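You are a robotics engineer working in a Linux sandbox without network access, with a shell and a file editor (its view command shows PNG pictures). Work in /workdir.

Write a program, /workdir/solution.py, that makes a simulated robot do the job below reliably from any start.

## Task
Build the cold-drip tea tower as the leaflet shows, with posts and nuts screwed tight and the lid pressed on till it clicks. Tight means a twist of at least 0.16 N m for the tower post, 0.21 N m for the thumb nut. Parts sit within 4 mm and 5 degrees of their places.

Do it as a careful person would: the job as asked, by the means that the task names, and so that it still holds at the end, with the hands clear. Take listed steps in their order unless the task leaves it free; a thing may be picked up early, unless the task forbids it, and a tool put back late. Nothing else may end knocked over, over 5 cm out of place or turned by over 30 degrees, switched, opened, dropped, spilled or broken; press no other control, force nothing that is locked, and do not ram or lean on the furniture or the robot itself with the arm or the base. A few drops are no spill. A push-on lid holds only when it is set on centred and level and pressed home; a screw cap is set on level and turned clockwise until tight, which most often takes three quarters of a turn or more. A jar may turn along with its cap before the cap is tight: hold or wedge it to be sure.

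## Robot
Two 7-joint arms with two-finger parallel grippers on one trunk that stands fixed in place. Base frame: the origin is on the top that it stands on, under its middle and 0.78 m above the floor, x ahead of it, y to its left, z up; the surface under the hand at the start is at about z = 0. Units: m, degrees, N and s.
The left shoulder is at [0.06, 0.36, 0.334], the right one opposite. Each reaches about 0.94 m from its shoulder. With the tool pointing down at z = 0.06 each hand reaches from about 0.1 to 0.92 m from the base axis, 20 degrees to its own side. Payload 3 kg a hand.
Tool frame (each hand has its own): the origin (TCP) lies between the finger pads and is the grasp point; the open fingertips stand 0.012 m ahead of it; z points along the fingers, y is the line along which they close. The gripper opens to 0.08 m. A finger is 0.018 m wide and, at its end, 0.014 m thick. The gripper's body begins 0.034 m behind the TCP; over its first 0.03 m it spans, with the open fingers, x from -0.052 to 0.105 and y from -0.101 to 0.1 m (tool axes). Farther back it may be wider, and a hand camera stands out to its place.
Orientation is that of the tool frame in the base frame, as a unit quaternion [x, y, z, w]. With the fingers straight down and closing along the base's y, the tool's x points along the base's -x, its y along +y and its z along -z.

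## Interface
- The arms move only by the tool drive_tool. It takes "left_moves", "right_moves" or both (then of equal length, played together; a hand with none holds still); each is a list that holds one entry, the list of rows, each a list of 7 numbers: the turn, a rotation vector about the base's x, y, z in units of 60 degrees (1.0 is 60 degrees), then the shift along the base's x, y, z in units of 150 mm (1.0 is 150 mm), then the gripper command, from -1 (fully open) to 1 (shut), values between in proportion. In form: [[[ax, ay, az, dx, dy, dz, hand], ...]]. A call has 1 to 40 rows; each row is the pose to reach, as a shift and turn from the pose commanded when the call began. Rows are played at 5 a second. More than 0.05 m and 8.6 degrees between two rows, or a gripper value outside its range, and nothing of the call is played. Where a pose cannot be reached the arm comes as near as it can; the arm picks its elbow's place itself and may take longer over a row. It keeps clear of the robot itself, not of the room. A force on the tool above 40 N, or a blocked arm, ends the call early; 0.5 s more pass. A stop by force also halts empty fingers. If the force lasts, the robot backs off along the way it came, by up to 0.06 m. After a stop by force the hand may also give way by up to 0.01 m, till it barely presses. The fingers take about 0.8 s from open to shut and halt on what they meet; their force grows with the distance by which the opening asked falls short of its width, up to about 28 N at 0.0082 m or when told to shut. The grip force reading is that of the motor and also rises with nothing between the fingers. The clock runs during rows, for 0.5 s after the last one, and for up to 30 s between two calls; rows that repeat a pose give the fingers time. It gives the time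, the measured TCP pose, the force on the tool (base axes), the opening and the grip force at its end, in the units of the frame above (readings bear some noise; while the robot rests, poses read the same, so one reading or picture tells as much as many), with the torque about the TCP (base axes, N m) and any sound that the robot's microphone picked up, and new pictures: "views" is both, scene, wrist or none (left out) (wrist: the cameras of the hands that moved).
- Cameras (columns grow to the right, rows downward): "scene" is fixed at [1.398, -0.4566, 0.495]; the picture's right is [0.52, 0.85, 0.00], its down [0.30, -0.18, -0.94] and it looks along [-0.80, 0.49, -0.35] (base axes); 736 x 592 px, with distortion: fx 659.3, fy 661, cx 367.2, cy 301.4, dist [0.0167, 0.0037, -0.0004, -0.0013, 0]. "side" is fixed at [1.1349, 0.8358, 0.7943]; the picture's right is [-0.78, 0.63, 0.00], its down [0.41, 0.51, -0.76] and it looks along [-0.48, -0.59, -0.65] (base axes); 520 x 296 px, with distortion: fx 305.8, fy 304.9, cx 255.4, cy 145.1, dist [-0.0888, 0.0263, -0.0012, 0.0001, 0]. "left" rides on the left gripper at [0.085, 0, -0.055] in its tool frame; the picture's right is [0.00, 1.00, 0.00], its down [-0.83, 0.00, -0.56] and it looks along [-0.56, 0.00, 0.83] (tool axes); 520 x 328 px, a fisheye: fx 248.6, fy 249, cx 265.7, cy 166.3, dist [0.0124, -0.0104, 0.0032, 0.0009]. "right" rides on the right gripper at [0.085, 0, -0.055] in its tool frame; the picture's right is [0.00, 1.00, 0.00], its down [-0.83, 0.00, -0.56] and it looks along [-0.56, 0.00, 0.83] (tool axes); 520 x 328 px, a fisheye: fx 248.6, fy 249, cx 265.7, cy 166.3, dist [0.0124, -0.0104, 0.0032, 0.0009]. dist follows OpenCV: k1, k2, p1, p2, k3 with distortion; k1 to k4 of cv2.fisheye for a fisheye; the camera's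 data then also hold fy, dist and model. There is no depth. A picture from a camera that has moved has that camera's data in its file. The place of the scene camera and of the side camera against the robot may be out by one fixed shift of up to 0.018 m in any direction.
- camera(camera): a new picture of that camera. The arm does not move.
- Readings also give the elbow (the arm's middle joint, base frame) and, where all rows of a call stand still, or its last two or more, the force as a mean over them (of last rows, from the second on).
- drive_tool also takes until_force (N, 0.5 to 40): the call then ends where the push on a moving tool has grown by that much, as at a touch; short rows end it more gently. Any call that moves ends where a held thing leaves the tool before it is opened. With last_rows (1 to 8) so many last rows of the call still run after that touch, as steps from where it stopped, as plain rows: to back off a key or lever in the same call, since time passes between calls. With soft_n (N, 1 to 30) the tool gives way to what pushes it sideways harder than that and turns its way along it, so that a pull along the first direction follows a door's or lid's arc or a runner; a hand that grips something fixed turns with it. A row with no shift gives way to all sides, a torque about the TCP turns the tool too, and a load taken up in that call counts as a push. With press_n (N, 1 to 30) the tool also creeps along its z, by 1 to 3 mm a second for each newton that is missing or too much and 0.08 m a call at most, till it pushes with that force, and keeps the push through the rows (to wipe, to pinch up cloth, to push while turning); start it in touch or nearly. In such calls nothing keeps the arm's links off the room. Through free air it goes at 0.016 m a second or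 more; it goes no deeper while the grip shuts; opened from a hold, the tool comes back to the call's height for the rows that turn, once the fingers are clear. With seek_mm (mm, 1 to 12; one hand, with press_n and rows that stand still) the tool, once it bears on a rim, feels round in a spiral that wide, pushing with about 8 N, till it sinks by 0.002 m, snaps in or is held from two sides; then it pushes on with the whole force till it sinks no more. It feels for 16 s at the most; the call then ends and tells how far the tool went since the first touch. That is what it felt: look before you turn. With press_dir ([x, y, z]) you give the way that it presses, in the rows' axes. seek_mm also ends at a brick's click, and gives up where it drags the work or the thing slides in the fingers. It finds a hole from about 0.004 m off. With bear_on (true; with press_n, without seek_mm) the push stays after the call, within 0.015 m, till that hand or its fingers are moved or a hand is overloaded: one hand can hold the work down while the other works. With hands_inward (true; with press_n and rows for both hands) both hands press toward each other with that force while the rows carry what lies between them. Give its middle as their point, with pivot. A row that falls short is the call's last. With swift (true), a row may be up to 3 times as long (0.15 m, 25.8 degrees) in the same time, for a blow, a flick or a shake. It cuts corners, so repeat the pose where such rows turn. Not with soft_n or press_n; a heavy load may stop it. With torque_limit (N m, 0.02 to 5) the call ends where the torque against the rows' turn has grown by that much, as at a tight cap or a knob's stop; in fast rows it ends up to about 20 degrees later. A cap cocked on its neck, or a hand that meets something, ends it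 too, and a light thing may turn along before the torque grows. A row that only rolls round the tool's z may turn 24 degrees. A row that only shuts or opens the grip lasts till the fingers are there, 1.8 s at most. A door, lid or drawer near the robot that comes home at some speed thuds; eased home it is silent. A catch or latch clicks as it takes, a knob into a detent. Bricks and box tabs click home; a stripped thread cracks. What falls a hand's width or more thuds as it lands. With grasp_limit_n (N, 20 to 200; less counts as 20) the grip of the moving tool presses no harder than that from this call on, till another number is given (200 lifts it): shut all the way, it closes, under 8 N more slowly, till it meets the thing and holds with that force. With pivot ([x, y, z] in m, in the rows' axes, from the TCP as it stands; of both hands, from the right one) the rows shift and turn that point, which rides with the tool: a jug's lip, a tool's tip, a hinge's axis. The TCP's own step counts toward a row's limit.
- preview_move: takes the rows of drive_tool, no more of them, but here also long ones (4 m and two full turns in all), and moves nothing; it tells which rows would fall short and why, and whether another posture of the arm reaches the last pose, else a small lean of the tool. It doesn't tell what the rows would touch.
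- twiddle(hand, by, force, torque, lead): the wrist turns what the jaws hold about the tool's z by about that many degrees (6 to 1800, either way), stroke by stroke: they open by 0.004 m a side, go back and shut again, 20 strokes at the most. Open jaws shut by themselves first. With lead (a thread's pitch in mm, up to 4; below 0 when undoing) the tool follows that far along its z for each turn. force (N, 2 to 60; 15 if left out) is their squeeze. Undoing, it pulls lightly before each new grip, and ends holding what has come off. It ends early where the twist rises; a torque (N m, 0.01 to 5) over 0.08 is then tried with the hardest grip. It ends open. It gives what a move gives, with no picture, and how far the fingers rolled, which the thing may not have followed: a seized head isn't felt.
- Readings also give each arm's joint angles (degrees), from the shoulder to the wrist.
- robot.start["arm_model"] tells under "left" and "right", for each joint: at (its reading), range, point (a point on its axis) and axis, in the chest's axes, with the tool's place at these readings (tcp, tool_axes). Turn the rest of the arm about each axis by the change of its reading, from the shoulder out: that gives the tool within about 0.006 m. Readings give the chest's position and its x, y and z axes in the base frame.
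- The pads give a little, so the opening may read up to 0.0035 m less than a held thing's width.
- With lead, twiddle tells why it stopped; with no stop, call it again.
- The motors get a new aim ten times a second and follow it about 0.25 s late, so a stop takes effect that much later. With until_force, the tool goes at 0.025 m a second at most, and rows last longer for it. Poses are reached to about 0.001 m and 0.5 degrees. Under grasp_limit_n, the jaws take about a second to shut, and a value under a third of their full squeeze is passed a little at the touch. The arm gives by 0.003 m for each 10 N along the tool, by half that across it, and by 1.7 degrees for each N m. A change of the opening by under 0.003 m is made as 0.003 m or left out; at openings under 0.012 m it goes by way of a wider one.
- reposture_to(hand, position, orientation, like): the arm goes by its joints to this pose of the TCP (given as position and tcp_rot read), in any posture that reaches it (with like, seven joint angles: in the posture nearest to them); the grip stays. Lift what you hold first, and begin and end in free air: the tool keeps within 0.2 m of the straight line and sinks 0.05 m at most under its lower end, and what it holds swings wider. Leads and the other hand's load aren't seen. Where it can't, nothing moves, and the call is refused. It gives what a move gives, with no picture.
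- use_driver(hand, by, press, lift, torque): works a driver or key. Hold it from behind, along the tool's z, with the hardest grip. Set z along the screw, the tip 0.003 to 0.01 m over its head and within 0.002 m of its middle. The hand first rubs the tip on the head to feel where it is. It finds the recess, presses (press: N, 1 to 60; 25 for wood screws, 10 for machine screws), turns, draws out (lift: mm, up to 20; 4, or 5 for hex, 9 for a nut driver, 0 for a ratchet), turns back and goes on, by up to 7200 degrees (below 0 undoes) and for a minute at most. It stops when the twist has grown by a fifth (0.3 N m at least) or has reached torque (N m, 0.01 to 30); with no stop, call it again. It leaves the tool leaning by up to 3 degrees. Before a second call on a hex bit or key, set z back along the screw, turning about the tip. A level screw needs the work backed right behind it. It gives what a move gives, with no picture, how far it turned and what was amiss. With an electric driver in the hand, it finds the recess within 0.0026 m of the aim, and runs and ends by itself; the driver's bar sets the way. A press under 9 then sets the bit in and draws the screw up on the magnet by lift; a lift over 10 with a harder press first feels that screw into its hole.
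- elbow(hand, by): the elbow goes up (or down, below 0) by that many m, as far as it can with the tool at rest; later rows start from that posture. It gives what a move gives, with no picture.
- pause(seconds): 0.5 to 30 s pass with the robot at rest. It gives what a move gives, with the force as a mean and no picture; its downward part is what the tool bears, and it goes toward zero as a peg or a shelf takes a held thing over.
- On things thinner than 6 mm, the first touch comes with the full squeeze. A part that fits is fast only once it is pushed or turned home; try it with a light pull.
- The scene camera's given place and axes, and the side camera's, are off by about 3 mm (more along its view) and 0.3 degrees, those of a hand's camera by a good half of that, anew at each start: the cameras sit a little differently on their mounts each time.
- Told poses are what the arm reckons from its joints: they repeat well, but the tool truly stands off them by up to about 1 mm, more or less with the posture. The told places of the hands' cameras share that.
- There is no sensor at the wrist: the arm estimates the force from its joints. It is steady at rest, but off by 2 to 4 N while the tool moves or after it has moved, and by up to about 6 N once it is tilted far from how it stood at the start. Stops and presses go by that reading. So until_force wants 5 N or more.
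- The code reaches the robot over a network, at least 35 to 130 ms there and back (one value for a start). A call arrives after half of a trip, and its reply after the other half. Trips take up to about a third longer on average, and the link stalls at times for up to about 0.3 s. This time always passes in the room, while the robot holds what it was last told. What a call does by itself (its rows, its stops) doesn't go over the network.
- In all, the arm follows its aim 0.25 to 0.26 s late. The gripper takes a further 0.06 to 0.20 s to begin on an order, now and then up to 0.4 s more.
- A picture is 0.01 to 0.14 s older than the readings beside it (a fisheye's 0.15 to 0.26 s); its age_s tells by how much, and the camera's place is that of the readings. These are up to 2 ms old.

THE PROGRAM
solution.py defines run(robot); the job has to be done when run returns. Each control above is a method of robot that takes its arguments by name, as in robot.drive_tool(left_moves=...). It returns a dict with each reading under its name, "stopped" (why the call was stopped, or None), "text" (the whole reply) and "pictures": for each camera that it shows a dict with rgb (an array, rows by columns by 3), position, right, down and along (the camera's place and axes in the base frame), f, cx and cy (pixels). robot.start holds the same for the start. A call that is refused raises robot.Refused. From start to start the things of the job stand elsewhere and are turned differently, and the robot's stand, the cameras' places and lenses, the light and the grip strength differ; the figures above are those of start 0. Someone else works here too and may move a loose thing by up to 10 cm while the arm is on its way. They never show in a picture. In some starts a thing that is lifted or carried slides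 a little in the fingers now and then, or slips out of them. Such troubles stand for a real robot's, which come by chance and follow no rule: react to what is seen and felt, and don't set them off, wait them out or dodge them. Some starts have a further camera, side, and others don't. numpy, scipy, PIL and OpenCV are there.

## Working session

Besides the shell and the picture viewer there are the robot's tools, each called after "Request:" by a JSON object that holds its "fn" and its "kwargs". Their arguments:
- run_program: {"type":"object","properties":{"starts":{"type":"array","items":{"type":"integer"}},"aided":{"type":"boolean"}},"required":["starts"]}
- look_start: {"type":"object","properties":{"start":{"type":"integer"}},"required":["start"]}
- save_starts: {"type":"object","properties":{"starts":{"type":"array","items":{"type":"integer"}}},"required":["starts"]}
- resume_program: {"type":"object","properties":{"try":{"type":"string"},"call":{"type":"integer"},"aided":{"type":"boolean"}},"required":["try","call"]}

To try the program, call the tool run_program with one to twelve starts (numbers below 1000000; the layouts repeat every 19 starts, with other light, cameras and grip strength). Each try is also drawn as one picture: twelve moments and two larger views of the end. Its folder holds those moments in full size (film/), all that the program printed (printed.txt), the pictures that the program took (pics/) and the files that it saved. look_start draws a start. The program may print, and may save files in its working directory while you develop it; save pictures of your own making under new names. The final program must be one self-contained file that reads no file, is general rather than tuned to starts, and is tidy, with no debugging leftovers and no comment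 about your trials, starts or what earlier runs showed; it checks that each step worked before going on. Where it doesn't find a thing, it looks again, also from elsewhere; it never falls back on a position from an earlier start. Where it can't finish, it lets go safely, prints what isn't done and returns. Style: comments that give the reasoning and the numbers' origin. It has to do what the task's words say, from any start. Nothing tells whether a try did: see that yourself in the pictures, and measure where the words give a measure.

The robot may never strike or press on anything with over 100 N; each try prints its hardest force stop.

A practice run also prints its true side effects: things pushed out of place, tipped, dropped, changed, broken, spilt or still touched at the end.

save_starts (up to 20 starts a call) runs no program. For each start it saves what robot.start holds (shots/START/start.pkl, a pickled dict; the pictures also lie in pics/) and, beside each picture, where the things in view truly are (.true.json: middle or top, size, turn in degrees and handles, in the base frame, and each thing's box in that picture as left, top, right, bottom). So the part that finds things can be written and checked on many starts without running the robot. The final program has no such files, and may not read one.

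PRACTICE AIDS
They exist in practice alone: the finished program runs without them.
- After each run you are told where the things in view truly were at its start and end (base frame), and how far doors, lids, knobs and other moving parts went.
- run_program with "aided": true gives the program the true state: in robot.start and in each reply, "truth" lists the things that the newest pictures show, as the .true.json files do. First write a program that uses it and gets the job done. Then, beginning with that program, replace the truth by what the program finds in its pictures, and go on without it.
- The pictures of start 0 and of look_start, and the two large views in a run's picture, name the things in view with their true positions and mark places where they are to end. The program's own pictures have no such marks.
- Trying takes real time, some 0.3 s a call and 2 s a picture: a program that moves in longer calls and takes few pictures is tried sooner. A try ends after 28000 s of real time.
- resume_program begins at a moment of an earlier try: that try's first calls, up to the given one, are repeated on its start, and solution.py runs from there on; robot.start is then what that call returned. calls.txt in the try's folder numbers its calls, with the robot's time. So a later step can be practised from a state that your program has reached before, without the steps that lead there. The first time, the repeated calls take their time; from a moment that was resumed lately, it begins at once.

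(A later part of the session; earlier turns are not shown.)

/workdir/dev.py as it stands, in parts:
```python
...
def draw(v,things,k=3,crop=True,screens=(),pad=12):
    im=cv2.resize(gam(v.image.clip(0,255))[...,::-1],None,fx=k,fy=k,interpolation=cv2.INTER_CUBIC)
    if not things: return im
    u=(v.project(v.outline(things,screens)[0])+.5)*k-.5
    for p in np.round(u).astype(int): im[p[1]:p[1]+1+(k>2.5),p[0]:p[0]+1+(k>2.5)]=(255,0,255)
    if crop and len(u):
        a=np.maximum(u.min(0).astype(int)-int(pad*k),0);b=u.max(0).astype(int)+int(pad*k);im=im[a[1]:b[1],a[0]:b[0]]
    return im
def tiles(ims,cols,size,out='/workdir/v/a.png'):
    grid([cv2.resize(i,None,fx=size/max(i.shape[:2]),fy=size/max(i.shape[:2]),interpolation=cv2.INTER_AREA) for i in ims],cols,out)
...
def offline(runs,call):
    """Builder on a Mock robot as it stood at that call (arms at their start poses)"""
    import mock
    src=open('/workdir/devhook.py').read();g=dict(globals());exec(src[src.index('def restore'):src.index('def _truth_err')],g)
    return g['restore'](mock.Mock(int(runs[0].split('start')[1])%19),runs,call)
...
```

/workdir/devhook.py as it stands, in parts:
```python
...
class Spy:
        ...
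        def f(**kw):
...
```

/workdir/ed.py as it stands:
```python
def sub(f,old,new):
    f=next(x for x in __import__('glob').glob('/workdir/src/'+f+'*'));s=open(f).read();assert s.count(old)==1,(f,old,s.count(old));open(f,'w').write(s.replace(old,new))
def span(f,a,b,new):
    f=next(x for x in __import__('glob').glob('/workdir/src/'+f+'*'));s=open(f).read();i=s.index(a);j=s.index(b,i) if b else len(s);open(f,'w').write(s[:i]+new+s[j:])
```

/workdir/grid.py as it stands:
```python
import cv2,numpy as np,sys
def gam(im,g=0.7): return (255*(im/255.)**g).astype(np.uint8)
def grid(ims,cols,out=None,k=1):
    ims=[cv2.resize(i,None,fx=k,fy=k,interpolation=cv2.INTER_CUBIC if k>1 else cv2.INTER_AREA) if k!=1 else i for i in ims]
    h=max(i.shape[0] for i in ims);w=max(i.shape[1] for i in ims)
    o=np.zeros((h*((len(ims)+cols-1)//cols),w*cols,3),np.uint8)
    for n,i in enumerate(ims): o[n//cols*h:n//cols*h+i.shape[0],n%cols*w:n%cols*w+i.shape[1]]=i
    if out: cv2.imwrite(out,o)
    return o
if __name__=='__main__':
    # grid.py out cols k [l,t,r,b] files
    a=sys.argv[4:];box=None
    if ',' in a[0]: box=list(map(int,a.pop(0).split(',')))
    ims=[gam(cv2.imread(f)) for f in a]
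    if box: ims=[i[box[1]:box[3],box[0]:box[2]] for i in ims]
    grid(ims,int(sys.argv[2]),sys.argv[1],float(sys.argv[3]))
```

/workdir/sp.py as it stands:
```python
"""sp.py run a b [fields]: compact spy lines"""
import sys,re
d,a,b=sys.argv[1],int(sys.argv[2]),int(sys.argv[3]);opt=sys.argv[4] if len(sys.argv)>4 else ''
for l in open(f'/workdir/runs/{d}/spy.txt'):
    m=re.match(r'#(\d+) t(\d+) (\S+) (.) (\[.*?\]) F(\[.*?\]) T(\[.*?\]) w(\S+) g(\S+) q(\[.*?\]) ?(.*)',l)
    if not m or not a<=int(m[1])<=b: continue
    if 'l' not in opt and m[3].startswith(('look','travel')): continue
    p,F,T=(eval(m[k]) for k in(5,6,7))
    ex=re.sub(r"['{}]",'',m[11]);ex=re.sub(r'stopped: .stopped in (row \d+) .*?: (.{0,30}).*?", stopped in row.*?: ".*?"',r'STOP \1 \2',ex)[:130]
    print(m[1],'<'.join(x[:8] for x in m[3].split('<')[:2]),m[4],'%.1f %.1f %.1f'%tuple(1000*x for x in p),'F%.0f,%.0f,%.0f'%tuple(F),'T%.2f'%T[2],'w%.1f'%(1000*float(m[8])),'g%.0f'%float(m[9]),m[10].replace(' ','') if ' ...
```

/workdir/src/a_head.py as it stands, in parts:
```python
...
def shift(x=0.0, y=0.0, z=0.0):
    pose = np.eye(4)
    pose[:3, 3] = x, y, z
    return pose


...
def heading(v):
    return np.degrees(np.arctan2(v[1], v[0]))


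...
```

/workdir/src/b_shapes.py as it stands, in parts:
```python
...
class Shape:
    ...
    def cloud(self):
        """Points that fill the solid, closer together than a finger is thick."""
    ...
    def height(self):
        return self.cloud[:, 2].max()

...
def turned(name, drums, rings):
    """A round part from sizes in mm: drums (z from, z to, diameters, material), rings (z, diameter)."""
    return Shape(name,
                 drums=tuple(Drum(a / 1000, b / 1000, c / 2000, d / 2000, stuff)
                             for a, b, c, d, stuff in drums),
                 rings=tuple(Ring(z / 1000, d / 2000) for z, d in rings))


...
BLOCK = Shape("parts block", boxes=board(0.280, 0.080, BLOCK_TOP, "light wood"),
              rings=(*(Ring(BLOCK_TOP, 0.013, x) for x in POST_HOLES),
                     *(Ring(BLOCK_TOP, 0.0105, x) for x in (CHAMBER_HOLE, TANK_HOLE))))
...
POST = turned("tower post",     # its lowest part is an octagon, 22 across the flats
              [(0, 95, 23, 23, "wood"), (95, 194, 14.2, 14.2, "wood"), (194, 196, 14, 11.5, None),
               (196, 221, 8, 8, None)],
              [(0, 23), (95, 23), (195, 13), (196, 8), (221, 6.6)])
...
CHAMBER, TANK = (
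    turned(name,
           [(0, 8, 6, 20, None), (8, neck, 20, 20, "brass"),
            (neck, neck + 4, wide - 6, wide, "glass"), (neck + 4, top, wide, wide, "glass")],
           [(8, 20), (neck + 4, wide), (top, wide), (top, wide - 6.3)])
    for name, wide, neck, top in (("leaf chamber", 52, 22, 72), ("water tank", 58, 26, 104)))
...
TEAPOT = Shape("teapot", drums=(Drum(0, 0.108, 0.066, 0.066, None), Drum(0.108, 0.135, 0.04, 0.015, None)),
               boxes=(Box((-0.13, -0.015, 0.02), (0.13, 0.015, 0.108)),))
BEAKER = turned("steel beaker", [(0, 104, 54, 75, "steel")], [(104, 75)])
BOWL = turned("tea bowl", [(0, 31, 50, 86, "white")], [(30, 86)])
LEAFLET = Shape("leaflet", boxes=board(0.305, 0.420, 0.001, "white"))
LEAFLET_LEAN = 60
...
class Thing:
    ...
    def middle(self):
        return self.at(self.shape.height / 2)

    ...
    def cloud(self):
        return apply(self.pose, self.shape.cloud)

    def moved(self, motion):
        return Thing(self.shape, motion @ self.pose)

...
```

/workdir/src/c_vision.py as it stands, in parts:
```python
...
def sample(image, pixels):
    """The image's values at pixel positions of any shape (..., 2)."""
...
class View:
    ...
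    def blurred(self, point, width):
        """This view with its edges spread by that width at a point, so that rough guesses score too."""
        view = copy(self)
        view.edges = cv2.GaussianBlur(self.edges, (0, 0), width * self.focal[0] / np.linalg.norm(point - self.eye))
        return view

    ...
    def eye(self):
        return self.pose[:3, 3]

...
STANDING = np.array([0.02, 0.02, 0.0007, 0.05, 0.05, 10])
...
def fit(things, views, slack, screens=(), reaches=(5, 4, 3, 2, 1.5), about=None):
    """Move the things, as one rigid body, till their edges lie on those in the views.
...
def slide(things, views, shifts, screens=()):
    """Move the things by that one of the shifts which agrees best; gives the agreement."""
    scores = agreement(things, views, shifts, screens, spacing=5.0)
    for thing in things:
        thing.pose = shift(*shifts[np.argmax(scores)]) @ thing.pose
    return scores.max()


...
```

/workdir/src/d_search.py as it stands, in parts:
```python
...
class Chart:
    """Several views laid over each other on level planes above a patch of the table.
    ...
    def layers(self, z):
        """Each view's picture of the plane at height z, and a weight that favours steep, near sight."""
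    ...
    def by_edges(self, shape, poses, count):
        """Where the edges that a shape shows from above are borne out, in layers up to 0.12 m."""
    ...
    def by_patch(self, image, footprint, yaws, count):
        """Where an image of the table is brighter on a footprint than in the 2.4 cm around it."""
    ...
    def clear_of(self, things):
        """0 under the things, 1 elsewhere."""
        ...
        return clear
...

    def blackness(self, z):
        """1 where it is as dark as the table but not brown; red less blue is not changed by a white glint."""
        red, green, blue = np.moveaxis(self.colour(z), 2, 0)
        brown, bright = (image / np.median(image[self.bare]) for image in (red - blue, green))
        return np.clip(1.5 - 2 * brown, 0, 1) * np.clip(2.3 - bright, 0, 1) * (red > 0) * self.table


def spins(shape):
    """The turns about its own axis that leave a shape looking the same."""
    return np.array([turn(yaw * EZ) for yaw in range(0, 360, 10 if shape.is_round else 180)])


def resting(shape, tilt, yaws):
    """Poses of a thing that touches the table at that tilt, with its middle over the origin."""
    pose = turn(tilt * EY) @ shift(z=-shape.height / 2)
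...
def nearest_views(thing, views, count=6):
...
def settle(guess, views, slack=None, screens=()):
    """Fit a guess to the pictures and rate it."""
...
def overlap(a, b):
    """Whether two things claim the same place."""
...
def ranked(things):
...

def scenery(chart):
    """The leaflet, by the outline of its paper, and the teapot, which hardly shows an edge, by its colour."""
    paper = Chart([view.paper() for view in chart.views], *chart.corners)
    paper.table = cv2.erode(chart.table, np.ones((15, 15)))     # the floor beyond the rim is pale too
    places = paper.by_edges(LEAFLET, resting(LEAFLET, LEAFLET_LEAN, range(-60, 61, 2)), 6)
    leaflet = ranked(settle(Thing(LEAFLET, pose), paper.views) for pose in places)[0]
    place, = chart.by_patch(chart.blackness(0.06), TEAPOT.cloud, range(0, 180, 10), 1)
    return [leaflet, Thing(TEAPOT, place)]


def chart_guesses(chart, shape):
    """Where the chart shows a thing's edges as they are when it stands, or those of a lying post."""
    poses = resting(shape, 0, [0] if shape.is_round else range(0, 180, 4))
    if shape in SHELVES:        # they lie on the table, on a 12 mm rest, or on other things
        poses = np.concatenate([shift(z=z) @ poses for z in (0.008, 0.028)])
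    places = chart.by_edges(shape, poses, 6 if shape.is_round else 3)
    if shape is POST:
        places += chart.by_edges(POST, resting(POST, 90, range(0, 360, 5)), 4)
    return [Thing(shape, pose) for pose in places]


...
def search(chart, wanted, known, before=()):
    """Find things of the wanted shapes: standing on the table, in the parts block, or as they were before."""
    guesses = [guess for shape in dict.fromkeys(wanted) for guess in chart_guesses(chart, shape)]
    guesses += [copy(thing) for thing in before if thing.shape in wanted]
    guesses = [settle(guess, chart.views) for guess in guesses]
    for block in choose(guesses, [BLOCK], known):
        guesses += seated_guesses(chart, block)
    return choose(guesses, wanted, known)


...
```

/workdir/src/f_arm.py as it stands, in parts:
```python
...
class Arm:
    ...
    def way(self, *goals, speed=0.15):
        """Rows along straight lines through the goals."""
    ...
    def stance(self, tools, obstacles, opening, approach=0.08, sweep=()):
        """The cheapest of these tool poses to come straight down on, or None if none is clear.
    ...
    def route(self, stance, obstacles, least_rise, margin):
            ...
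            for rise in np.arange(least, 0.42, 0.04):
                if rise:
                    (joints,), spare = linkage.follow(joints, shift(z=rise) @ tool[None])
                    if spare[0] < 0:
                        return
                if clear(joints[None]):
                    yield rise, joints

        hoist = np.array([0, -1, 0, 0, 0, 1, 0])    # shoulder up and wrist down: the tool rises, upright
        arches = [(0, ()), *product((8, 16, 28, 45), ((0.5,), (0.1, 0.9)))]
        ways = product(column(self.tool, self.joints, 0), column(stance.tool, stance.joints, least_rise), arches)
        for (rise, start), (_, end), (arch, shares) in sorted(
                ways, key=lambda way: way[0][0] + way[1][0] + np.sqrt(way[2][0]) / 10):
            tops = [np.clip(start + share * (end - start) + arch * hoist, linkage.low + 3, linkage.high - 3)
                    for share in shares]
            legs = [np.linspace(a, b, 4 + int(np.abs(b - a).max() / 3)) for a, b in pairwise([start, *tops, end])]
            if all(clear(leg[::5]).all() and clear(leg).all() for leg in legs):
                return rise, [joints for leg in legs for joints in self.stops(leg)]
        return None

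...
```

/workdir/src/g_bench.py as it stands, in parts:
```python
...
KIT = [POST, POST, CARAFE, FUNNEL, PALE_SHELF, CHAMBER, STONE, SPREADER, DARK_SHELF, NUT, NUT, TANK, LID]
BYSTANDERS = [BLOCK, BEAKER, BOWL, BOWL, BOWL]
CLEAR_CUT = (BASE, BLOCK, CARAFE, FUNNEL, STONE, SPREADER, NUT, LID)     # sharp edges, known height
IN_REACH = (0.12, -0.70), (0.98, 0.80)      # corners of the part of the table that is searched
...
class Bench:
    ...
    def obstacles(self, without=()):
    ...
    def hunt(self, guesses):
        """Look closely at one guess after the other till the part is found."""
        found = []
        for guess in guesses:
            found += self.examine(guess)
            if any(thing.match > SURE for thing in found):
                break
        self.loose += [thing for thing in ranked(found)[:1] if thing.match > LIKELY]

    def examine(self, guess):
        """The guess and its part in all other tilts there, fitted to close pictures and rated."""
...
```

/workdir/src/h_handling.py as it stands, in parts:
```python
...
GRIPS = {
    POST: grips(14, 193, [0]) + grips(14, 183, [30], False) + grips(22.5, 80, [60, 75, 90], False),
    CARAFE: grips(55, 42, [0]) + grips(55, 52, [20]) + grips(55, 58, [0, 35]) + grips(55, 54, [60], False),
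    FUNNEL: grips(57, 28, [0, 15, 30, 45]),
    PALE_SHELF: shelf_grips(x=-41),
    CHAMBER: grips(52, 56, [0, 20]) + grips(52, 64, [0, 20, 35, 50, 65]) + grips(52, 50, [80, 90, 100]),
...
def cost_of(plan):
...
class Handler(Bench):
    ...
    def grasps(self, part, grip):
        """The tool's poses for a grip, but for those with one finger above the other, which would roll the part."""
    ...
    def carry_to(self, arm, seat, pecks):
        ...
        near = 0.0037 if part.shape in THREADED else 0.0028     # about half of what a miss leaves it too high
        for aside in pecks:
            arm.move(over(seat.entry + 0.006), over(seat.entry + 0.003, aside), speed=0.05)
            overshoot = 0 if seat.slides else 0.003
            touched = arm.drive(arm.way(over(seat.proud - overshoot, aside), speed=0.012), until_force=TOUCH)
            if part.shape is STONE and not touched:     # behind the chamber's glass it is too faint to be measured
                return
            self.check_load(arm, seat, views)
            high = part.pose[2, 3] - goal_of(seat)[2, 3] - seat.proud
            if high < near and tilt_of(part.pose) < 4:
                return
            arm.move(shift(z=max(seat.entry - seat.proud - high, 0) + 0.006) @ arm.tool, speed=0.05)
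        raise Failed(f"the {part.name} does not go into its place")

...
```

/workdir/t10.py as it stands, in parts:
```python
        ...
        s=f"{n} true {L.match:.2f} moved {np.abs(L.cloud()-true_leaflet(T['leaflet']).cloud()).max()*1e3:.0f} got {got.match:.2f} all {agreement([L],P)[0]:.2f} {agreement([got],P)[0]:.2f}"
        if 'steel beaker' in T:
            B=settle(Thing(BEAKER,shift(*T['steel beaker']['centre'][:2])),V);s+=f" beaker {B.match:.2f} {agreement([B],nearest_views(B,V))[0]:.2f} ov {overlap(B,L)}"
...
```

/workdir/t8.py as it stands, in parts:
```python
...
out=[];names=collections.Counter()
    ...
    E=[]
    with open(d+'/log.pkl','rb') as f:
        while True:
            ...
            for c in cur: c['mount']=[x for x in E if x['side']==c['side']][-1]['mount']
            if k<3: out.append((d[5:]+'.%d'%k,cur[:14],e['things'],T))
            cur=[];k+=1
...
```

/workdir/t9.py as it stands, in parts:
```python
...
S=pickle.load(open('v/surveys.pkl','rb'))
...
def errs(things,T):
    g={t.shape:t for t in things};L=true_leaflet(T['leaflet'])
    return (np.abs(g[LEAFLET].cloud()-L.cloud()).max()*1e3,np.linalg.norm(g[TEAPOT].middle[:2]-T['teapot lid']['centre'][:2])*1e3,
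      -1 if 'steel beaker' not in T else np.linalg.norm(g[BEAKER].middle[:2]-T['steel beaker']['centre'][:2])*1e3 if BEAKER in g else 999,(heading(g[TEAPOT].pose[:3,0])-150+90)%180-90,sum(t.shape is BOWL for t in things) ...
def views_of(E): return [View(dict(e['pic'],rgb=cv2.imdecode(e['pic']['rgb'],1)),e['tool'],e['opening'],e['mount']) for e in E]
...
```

```bash
cd /workdir && cat > moved.py <<'E'
"""moved.py 028: bystanders that moved by over 4 mm or 2 deg, and at which look"""
import pickle,glob,sys,numpy as np
for d in sorted(sum((glob.glob(f'/workdir/runs/{r}_start*') for r in sys.argv[1:]),[])):
    last={};out=[];n=0
    with open(d+'/log.pkl','rb') as f:
        while True:
            try: e=pickle.load(f)
            except EOFError: break
            for t in e['truth']:
                if t['name'] in('leaflet','steel beaker','dark teapot','teapot lid','parts block','shelf rest','linen napkin') and 'centre' in t:
                    p=last.setdefault(t['name'],t);dd=np.linalg.norm(np.subtract(t['centre'],p['centre']))*1e3;dy=abs((t.get('yaw',0)-p.get('yaw',0)+180)%360-180)
                    if dd>4 or dy>2: out.append(f"{t['name']} {dd:.0f}mm {dy:.0f}d v{n}({e['tag'][0]})");last[t['name']]=t
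            n+=1
    if out: print(d[14:],'; '.join(out))
E
python3 moved.py 015 022 026 027 028; sed -i "s/out.append((d\[5:\]+'.%d'%k,cur\[:14\],e\['things'\],T))/out.append((d[5:]+'.%d'%k,cur[:14],e['things'],{t['name']:t for x in E[:i-1:-1]+E[:i] for t in x['truth'] if 'centre' in t}))/" t8.py; python3 t8.py >/dev/null; python3 t9.py | head -1 | tr ';' '\n' | awk '$2>10||$4>10' | tr '\n' ';'; python3 t10.py 2>/dev/null
```

```text
022_start4 leaflet 4mm 0d v288(overview)
022_start8 leaflet 8mm 1d v40(pick); leaflet 20mm 3d v80(pick)
028_start61 leaflet 17mm 1d v68(close_looks); leaflet 60mm 5d v69(overview); steel beaker 31mm 8d v73(overview)
028_start65 leaflet 9mm 1d v32(pick); leaflet 18mm 3d v75(pick)
0.0 2 5 999 0 3; 1.0 4 263 999 70 3; 4.0 15 4 2 0 3; 4.1 37 4 2 0 3; 8.0 29 15 3 10 3; 8.1 18 39 2 60 3; 45.0 3 5 999 0 3; 49.0 16 22 -1 -10 3; 49.1 16 19 -1 0 3; 57.1 5 9 999 0 3; 61.0 14 4 999 0 3; 61.1 526 7 0 0 3; 65.0 30 17 2 10 3; 65.1 16 15 2 0 3;015_start0.0 true 0.61 moved 4 got 0.61 all 0.69 0.68 beaker 0.20 0.36 ov False
022_start4.1 true 0.51 moved 4 got 0.25 all 0.57 0.28 beaker 0.21 0.27 ov False
022_start8.0 true 0.57 moved 2 got 0.41 all 0.60 0.45 beaker 0.29 0.35 ov False
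027_start45.0 true 0.66 moved 4 got 0.66 all 0.74 0.74 beaker 0.20 0.28 ov False
027_start49.0 true 0.43 moved 4 got 0.27 all 0.44 0.28
027_start57.1 true 0.58 moved 5 got 0.58 all 0.65 0.65 beaker 0.22 0.23 ov False
028_start61.0 true 0.60 moved 6 got 0.37 all 0.62 0.43 beaker 0.24 0.34 ov False
028_start61.1 true 0.50 moved 5 got 0.26 all 0.54 0.30 beaker 0.26 0.30 ov False
```

```bash
cd /workdir && cat > t5.py <<'E'
from t9 import *
ims=[]
for n,E,th,T in S:
    if n[9:] in ('45.0','57.1'):
        V=views_of(E);B=Thing(BEAKER,shift(*T['steel beaker']['centre'][:2]))
        ims+=[draw(v,[B]) for v in nearest_views(B,V,5)]
tiles(ims,5,200)
E
python3 t5.py; sed -n '/^def turned/,/^def /p' src/b_shapes.py; sed -n '/^class Shape/,/^class Thing/p' src/b_shapes.py | grep -n 'def \|"""'
```

```text
def turned(name, drums, rings):
    """A round part from sizes in mm: drums (z from, z to, diameters, material), rings (z, diameter)."""
    return Shape(name,
                 drums=tuple(Drum(a / 1000, b / 1000, c / 2000, d / 2000, stuff)
                             for a, b, c, d, stuff in drums),
                 rings=tuple(Ring(z / 1000, d / 2000) for z, d in rings))


def board(length, width, height, stuff=None):
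2:    """A solid whose origin is the middle of its foot, with z up."""
9:    def cloud(self):
10:        """Points that fill the solid, closer together than a finger is thick."""
21:    def height(self):
25:    def radius(self):
29:    def is_round(self):
32:    def hides(self, points, eye, grow=-0.0004):
33:        """Which points lie behind the solid as seen from eye.
36:        """
56:    def edges(self, eye, step):
57:        """Points and tangents of the edges and outlines that show from eye."""
77:    def patches(self):
78:        """Points well inside the faces, by material: where its colour is read."""
92:def turned(name, drums, rings):
93:    """A round part from sizes in mm: drums (z from, z to, diameters, material), rings (z, diameter)."""
100:def board(length, width, height, stuff=None):
```

View /workdir/v/a.png

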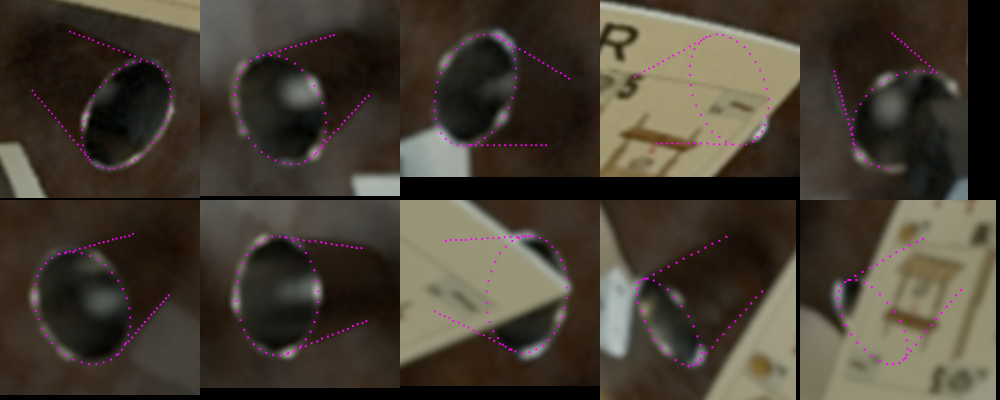

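```bash
cd /workdir && awk '/#256 PICK/{f=1} f' runs/028_start61/log.txt | sed -n '5,11p;25,29p' | cut -c1-135 | tr -s ' '; python3 sp.py 028_start61 270 278 | cut -c1-100; cat > e1.py <<'E'
from ed import *
span('d_','''def scenery(chart):''','''def chart_guesses''','''def find_leaflet(chart):
    """The chart gives the line of the paper's lower edge; its sides tell where along that line it stands."""
    paper = Chart([view.paper() for view in chart.views], *chart.corners)
    paper.table = cv2.erode(chart.table, np.ones((15, 15)))     # the floor beyond the rim is pale too
    guesses = [Thing(LEAFLET, pose)
               for pose in paper.by_edges(LEAFLET, resting(LEAFLET, LEAFLET_LEAN, range(-60, 61, 2)), 8)]
    for guess, step in product(guesses, (0.005, 0.002)):
        views = [view.blurred(guess.middle, step) for view in nearest_views(guess, paper.views)]
        slide([guess], views, np.outer(step * np.arange(-30, 31), guess.pose[:3, 1]))
        fit([guess], paper.views, STANDING, reaches=(12, 9, 6))
    return ranked(settle(guess, paper.views) for guess in guesses)[0]


def scenery(chart):
    """The tall things that only stand there. Teapot and beaker mirror the table and hardly show an edge:
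    the one is found by its colour, the other by its rim alone.
    """
    place, = chart.by_patch(chart.blackness(0.06), TEAPOT.cloud, range(0, 180, 10), 1)
    found = [find_leaflet(chart), Thing(TEAPOT, place)]
    rims = [settle(Thing(BEAKER_RIM, pose), chart.views, screens=found[:1])
            for pose in chart.by_edges(BEAKER_RIM, [np.eye(4)], 8)]
    beakers = [Thing(BEAKER, rim.pose) for rim in ranked(rims)]
    return found + [beaker for beaker in beakers if not overlap(beaker, found[1])][:1]


''')
sub('b_','''BEAKER = turned("steel beaker", [(0, 104, 54, 75, "steel")], [(104, 75)])
''','''BEAKER = turned("steel beaker", [(0, 104, 54, 75, None)], [])
BEAKER_RIM = turned("beaker's rim", [(103, 104, 75, 75, None)], [(104, 75)])
''')
sub('g_','[BLOCK, BEAKER, BOWL','[BLOCK, BOWL')
E
python3 e1.py; cat > t10.py <<'E'
from t9 import *
from multiprocessing import Pool
def job(k):
    n,E,th,T=S[k];c=Chart(views_of(E),*IN_REACH);t=time.time();f=scenery(c)
    r=ranked(settle(Thing(BEAKER_RIM,p),c.views,screens=f[:1]) for p in c.by_edges(BEAKER_RIM,[np.eye(4)],8))
    return (n[9:],*errs(f,T)[:4],f[0].match*100,r[0].match*100,r[1].match*100,time.time()-t)
if __name__=='__main__':
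    cv2.setNumThreads(1);R=Pool(2).map(job,range(len(S)),1);a=np.array([r[1:] for r in R])
    print(np.percentile(a,[0,10,50,90,100],axis=0).round())
    for r in R:
        if r[1]>9 or r[2]>20 or r[3]>8: print(r[0],np.round(r[1:]))
E
python3 t10.py
```

```text
 #270 v102 hold filter stone m0.83 slip[ 0.3 0.1 -0.6] piv[ 0. -0.4 0. ] err[-1.2 -0.8 0. ] trueT0 
 #272 v103 hold filter stone m0.69 slip[ 1.4 -0. 9.7] piv[-0. -6.3 -0. ] err[-0.5 -2.1 -1.2] trueT0 
 #274 v104 hold filter stone m0.72 slip[ 1. 0.2 -0.1] piv[-0. -1.3 0. ] err[-0.3 -2.6 -0.5] trueT7 
 #276 v105 hold filter stone m0.71 slip[ 0.7 0.1 -0.1] piv[ 0. -1. 0.] err[-1.1 -2.1 -0.4] trueT8 
 #279 v106 hold filter stone m0.70 slip[ 0.8 0. -0.1] piv[ 0. -1. 0.] err[-1.1 -2.4 0. ] trueT9 
 #283 v107 hold filter stone m0.69 slip[ 0.7 -0. -0.1] piv[ 0. -1. 0.] err[-0.7 -2.1 0.3] trueT10 
 #287 v108 hold filter stone m0.74 slip[ 0.5 -0. -0.1] piv[ 0. -0.6 0. ] err[-1.1 -2.4 1.1] trueT11 
 #340 v122 hold filter stone m0.74 slip[ 0.1 -0.2 -0.4] piv[ 0. 0.1 -0. ] err[-2.1 -2.8 1.9] trueT15 
Setback: the filter stone does not go into its place.
 #342 v123 hold filter stone m0.76 slip[0. 0.4 0.3] piv[-0. -0.1 -0. ] err[-2.7 -2.8 2.3] trueT15 
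 #345 v124 hold filter stone m0.69 slip[ 0.5 -0.5 -0.3] piv[0. 0.3 0. ] err[-3.1 -1.1 1.8] trueT15 
 #347 v125 hold filter stone m0.73 slip[-0.6 -0.1 -0.2] piv[ 0. -0.1 0. ] err[-2.7 -1.1 2. ] trueT15 
271 take_pos<travel l 519.9 281.1 190.4 F1,-1,-0 T0.30 w10.4 g34  hardest press of base, trunk or ar
273 take_pos<travel l 520.8 285.6 79.2 F0,0,-0 T0.22 w10.4 g34  hardest press of base, trunk or arm 
275 move<carry_to l 521.7 285.8 58.8 F1,-0,1 T0.15 w10.4 g34  hardest press of base, trunk or arm so
277 move<carry_to l 521.5 286.2 49.0 F0,-0,0 T0.39 w10.4 g34  hardest press of base, trunk or arm so
278 carry_to<set_down l 521.5 286.2 46.8 F-1,-0,1 T0.53 w10.4 g34  stopped: "stopped in row 3 (left 
[[  3.   1.  -1. -10.  42.  34.  20.   6.]
 [  5.   3.   1.  -2.  50.  41.  25.   7.]
 [  6.   7.   3.   0.  60.  47.  30.   7.]
 [  7.  20.   4.   0.  65.  52.  36.   7.]
 [  8.  40. 524.  60.  68.  57.  50.   8.]]
8.1 [ 6. 40.  3. 60. 47. 45. 28.  7.]
39.0 [  5.  25.   3. -10.  64.  45.  30.   7.]
39.1 [  5.  27.   3. -10.  64.  47.  35.   6.]
44.2 [  6.   3. 411.   0.  61.  50.  50.   7.]
49.0 [  6.  22.  -1. -10.  46.  44.  27.   7.]
49.2 [  6.  34.  -1. -10.  57.  41.  36.   7.]
57.1 [  7.  10. 524.   0.  58.  34.  29.   7.]
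58.0 [  6.  25.   2. -10.  62.  43.  33.   7.]
```

```bash
cd /workdir && cat > t11.py <<'E'
from t9 import *
from multiprocessing import Pool
def hull(c,z,p):
    total=weights=1e-9
    for image,weight in c.layers(z):
        image=cv2.GaussianBlur(image,(0,0),1.5);red,green,blue=np.moveaxis(image,2,0);seen=c.bare&(weight>0)
        if seen.sum()<100: continue
        brown,bright=(i/np.median(i[seen]) for i in (red-blue,green));w=weight**p*(weight>0)
        total=total+w*np.clip(1.5-2*brown,0,1)*np.clip(2.3-bright,0,1);weights=weights+w
    return total/(weights+.3)*c.table
def job(k):
    n,E,th,T=S[k];c=Chart(views_of(E),*IN_REACH);out=[]
    h=hull(c,.06,.3)
    for im in (c.blackness(.06),hull(c,.06,1),h,h**2):
        p,=c.by_patch(im,TEAPOT.cloud,range(0,180,10),1);out+=[*(p[:2,3]-T['teapot lid']['centre'][:2])*1e3,(heading(p[:3,0])-60)%180-90]
    L=find_leaflet(c);b=c.blackness(.104).astype(np.float32)
    r=[settle(Thing(BEAKER_RIM,p),c.views,screens=[L]) for p in c.by_edges(BEAKER_RIM,[np.eye(4)],8)]
    rims=[(np.linalg.norm(t.middle[:2]-T['teapot lid']['centre'][:2]+(.075,.22))<.015,t.match,sample(b,(t.cloud()-c.ground[0,0])[:,:2]/c.CELL).mean()) for t in r if np.linalg.norm(t.middle[:2]-T['teapot lid']['centre'][:2])>.05]
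    return out,rims
if __name__=='__main__':
    cv2.setNumThreads(1);R=Pool(2).map(job,range(len(S)),1);a=np.array([r[0] for r in R])
    print(np.percentile(a,[0,10,50,90,100],axis=0).round())
    r=np.array(sum((x[1] for x in R),[]));t=r[:,0]>0;print(t.sum(),np.percentile(r[t,1:],[0,10,50,100],axis=0).round(2).T,r[~t&(r[:,1]>.25)&(r[:,2]>.2)].round(2)[:10],r[~t&(r[:,1]>.4)].round(2))
E
python3 t11.py
```

```text
[[ -9. -31. -10.  -7.  -9.   0.  -9.  -9.   0.  -7.  -5.   0.]
 [ -5. -18.  -2.  -5.   1.   0.  -5.   1.   0.  -5.   1.   0.]
 [ -3.   3.   0.  -3.   3.   0.  -3.   3.   0.  -3.   3.   0.]
 [  9.  10.   0.   3.   5.   0.   1.   7.   0.   3.   6.   0.]
 [ 25.  15.  60.   9.   7.   0.   9.   9.   0.   7.   9.   0.]]
58 [[0.26 0.41 0.47 0.57]
 [0.67 0.75 0.8  0.91]] [[0.   0.3  0.25]
 [0.   0.29 0.22]
 [0.   0.31 0.2 ]
 [0.   0.5  0.34]
 [0.   0.28 0.25]
 [0.   0.3  0.31]
 [0.   0.32 0.33]
 [0.   0.29 0.32]
 [0.   0.47 0.8 ]
 [0.   0.28 0.36]] [[0.   0.42 0.04]
 [0.   0.5  0.34]
 [0.   0.41 0.1 ]
 [0.   0.47 0.8 ]]
```

```bash
cd /workdir && cat > e1.py <<'E'
from ed import *
span('d_','''    def blackness(self, z):''','''def spins(shape)''','''    def blackness(self, z):
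        """1 where all views are as dark as the table but not brown; a white glint doesn't change red less blue."""
        total, weights = 0, 0.3
        for image, weight in self.layers(z):
            red, green, blue = cv2.split(cv2.GaussianBlur(image, (0, 0), 1.5))
            wood = self.bare & (weight > 0)
            if wood.any():
                brown, bright = (tone / max(np.median(tone[wood]), 1) for tone in (red - blue, green))
                total = total + weight * np.clip(1.5 - 2 * brown, 0, 1) * np.clip(2.3 - bright, 0, 1)
                weights = weights + weight
        return total / weights * self.table


''')
span('d_','''def scenery(chart):''','''def chart_guesses''','''def scenery(chart):
    """The tall things that only stand there.

    Teapot and beaker mirror the table and hardly show an edge: they are found as black patches,
    the beaker's being its mouth, which has a rim.
    """
    place, = chart.by_patch(chart.blackness(0.06), TEAPOT.cloud, range(0, 180, 10), 1)
    leaflet, teapot = find_leaflet(chart), Thing(TEAPOT, place)
    mouths = chart.by_patch(chart.blackness(BEAKER.height) * chart.clear_of([teapot]), BEAKER.cloud, [0], 3)
    rim = ranked(settle(Thing(BEAKER_RIM, pose), chart.views, screens=[leaflet]) for pose in mouths)[0]
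    return [leaflet, teapot, Thing(BEAKER, rim.pose)]


''')
sub('f_','''        for (rise, start), (_, end), (arch, shares) in sorted(
                ways, key=lambda way: way[0][0] + way[1][0] + np.sqrt(way[2][0]) / 10):
''','''        for (rise, start), (_, end), (arch, shares) in sorted(ways, key=height):
''')
sub('f_','''        hoist = np.array(''','''        def height(way):        # a load that slips out should not fall far
            (first, _), (last, _), (arch, _) = way
            return max(self.tool[2, 3] + first, stance.tool[2, 3] + last) + (first + last) / 5 + np.sqrt(arch) / 20

        hoist = np.array(''')
sub('h_','''            high = part.pose[2, 3]''','''            if not seat.support.shape and part.shape is not POST and part.cloud()[:, 2].min() < near:
                return      # on the table a squat part rights itself, should it hang askew
            high = part.pose[2, 3]''')
sub('g_','''        for guess in guesses:
            found += self.examine(guess)
''','''        for guess in guesses:
            if guess.middle[0] > 0.2:       # behind that stand the robot's own feet
                found += self.examine(guess)
''')
E
python3 e1.py; python3 t10.py
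```

```text
[[ 3.  1. -1.  0. 42. 34. 20.  6.]
 [ 5.  2.  0.  0. 50. 41. 25.  7.]
 [ 6.  4.  2.  0. 60. 47. 30.  7.]
 [ 7.  8.  3.  0. 65. 52. 36.  7.]
 [ 8. 13.  5.  0. 68. 57. 50.  8.]]
```

```bash
cd /workdir
cat > t5.py <<'E'
from dev import *
for run,call in(('028_start65',60),('028_start61',79)):
    b=offline([run],call);f=scenery(b.chart);b.loose=f+[t for t in b.loose if t.shape not in(LEAFLET,TEAPOT,BEAKER)]
    tank=[t for t in b.loose if t.shape is TANK][0];p=f[0].pose
    for d in ((0,0),(.006,0),(0,.006),(.006,.006)):
        f[0].pose=shift(*d)@p;O=b.obstacles()
        print(run,d,[[round(float(cost_of(a.stance(b.grasps(tank,g),O,g.gape))),1) for g in GRIPS[TANK]] for a in b.arms])
E
python3 t5.py; grep PICK runs/028_start65/log.txt | cut -c1-80 | head -3; grep -B1 -A1 ' v32 \| v75 ' runs/028_start65/log.txt | cut -c1-90
```

```text
028_start65 (0, 0) [[inf, inf, inf, inf, inf, inf, inf, inf, inf, inf, 4.6, inf, 4.2], [inf, inf, inf, inf, inf, inf, inf, inf, inf, inf, 3.5, inf, 3.5]]
028_start65 (0.006, 0) [[inf, inf, inf, inf, inf, inf, inf, inf, inf, inf, 4.8, inf, 4.2], [inf, inf, inf, inf, inf, inf, inf, inf, inf, inf, 3.5, inf, 3.5]]
028_start65 (0, 0.006) [[inf, inf, inf, inf, inf, inf, inf, inf, inf, inf, 4.6, inf, 4.2], [inf, inf, inf, inf, inf, inf, inf, inf, inf, inf, 3.5, inf, 3.5]]
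028_start65 (0.006, 0.006) [[inf, inf, inf, inf, inf, inf, inf, inf, inf, inf, 4.8, inf, 4.3], [inf, inf, inf, inf, inf, inf, inf, inf, inf, inf, 3.5, inf, 3.5]]
028_start61 (0, 0) [[inf, inf, inf, inf, inf, inf, inf, inf, inf, 3.5, 3.5, 3.5, inf], [inf, inf, inf, inf, inf, inf, inf, inf, 6.0, 3.5, 3.6, 3.6, inf]]
028_start61 (0.006, 0) [[inf, inf, inf, inf, inf, inf, inf, inf, inf, 3.5, 3.5, 3.5, inf], [inf, inf, inf, inf, inf, inf, inf, inf, inf, 3.5, 3.6, 3.6, inf]]
028_start61 (0, 0.006) [[inf, inf, inf, inf, inf, inf, inf, inf, inf, 3.5, 3.5, 3.5, inf], [inf, inf, inf, inf, inf, inf, inf, inf, 6.9, 3.5, 3.6, 3.6, inf]]
028_start61 (0.006, 0.006) [[inf, inf, inf, inf, inf, inf, inf, inf, inf, 3.5, 3.5, 3.5, inf], [inf, inf, inf, inf, inf, inf, inf, inf, inf, 3.5, 3.6, 3.6, inf]]
#58 PICK relay thumb nut [0.435 0.222 0.008] right pitch0 h15 cost2.2
#77 PICK fit_next tower post [ 0.469 -0.256  0.115] right pitch0 h193 cost3.3
#168 PICK fit_next tower post [ 0.469 -0.311  0.115] right pitch0 h193 cost3.3
#77 PICK fit_next tower post [ 0.469 -0.256  0.115] right pitch0 h193 cost3.3
  #80 v32 pick tower post m0.55/0.06 d[ 0.2 -0.2 -0. ] T0.3 err[-0.9 -0.8 -0.1] trueT0 
  #82 v33 pick tower post m0.57/0.05 d[ 0.4  0.2 -0.1] T0.3 err[-0.5 -0.6 -0.2] trueT0 
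--
#294 PICK fit_next steel funnel [ 0.58  -0.147  0.015] right pitch0 h28 cost2.3
  #298 v75 pick steel funnel m0.79/0.35 d[ 0.3  0.2 -0.9] T0.0 err[-1.   0.  -0.3] trueT0 
  #300 v76 pick steel funnel m0.82/0.25 d[ 0.3  0.1 -0. ] T0.0 err[-0.7  0.1 -0.3] trueT0 
```

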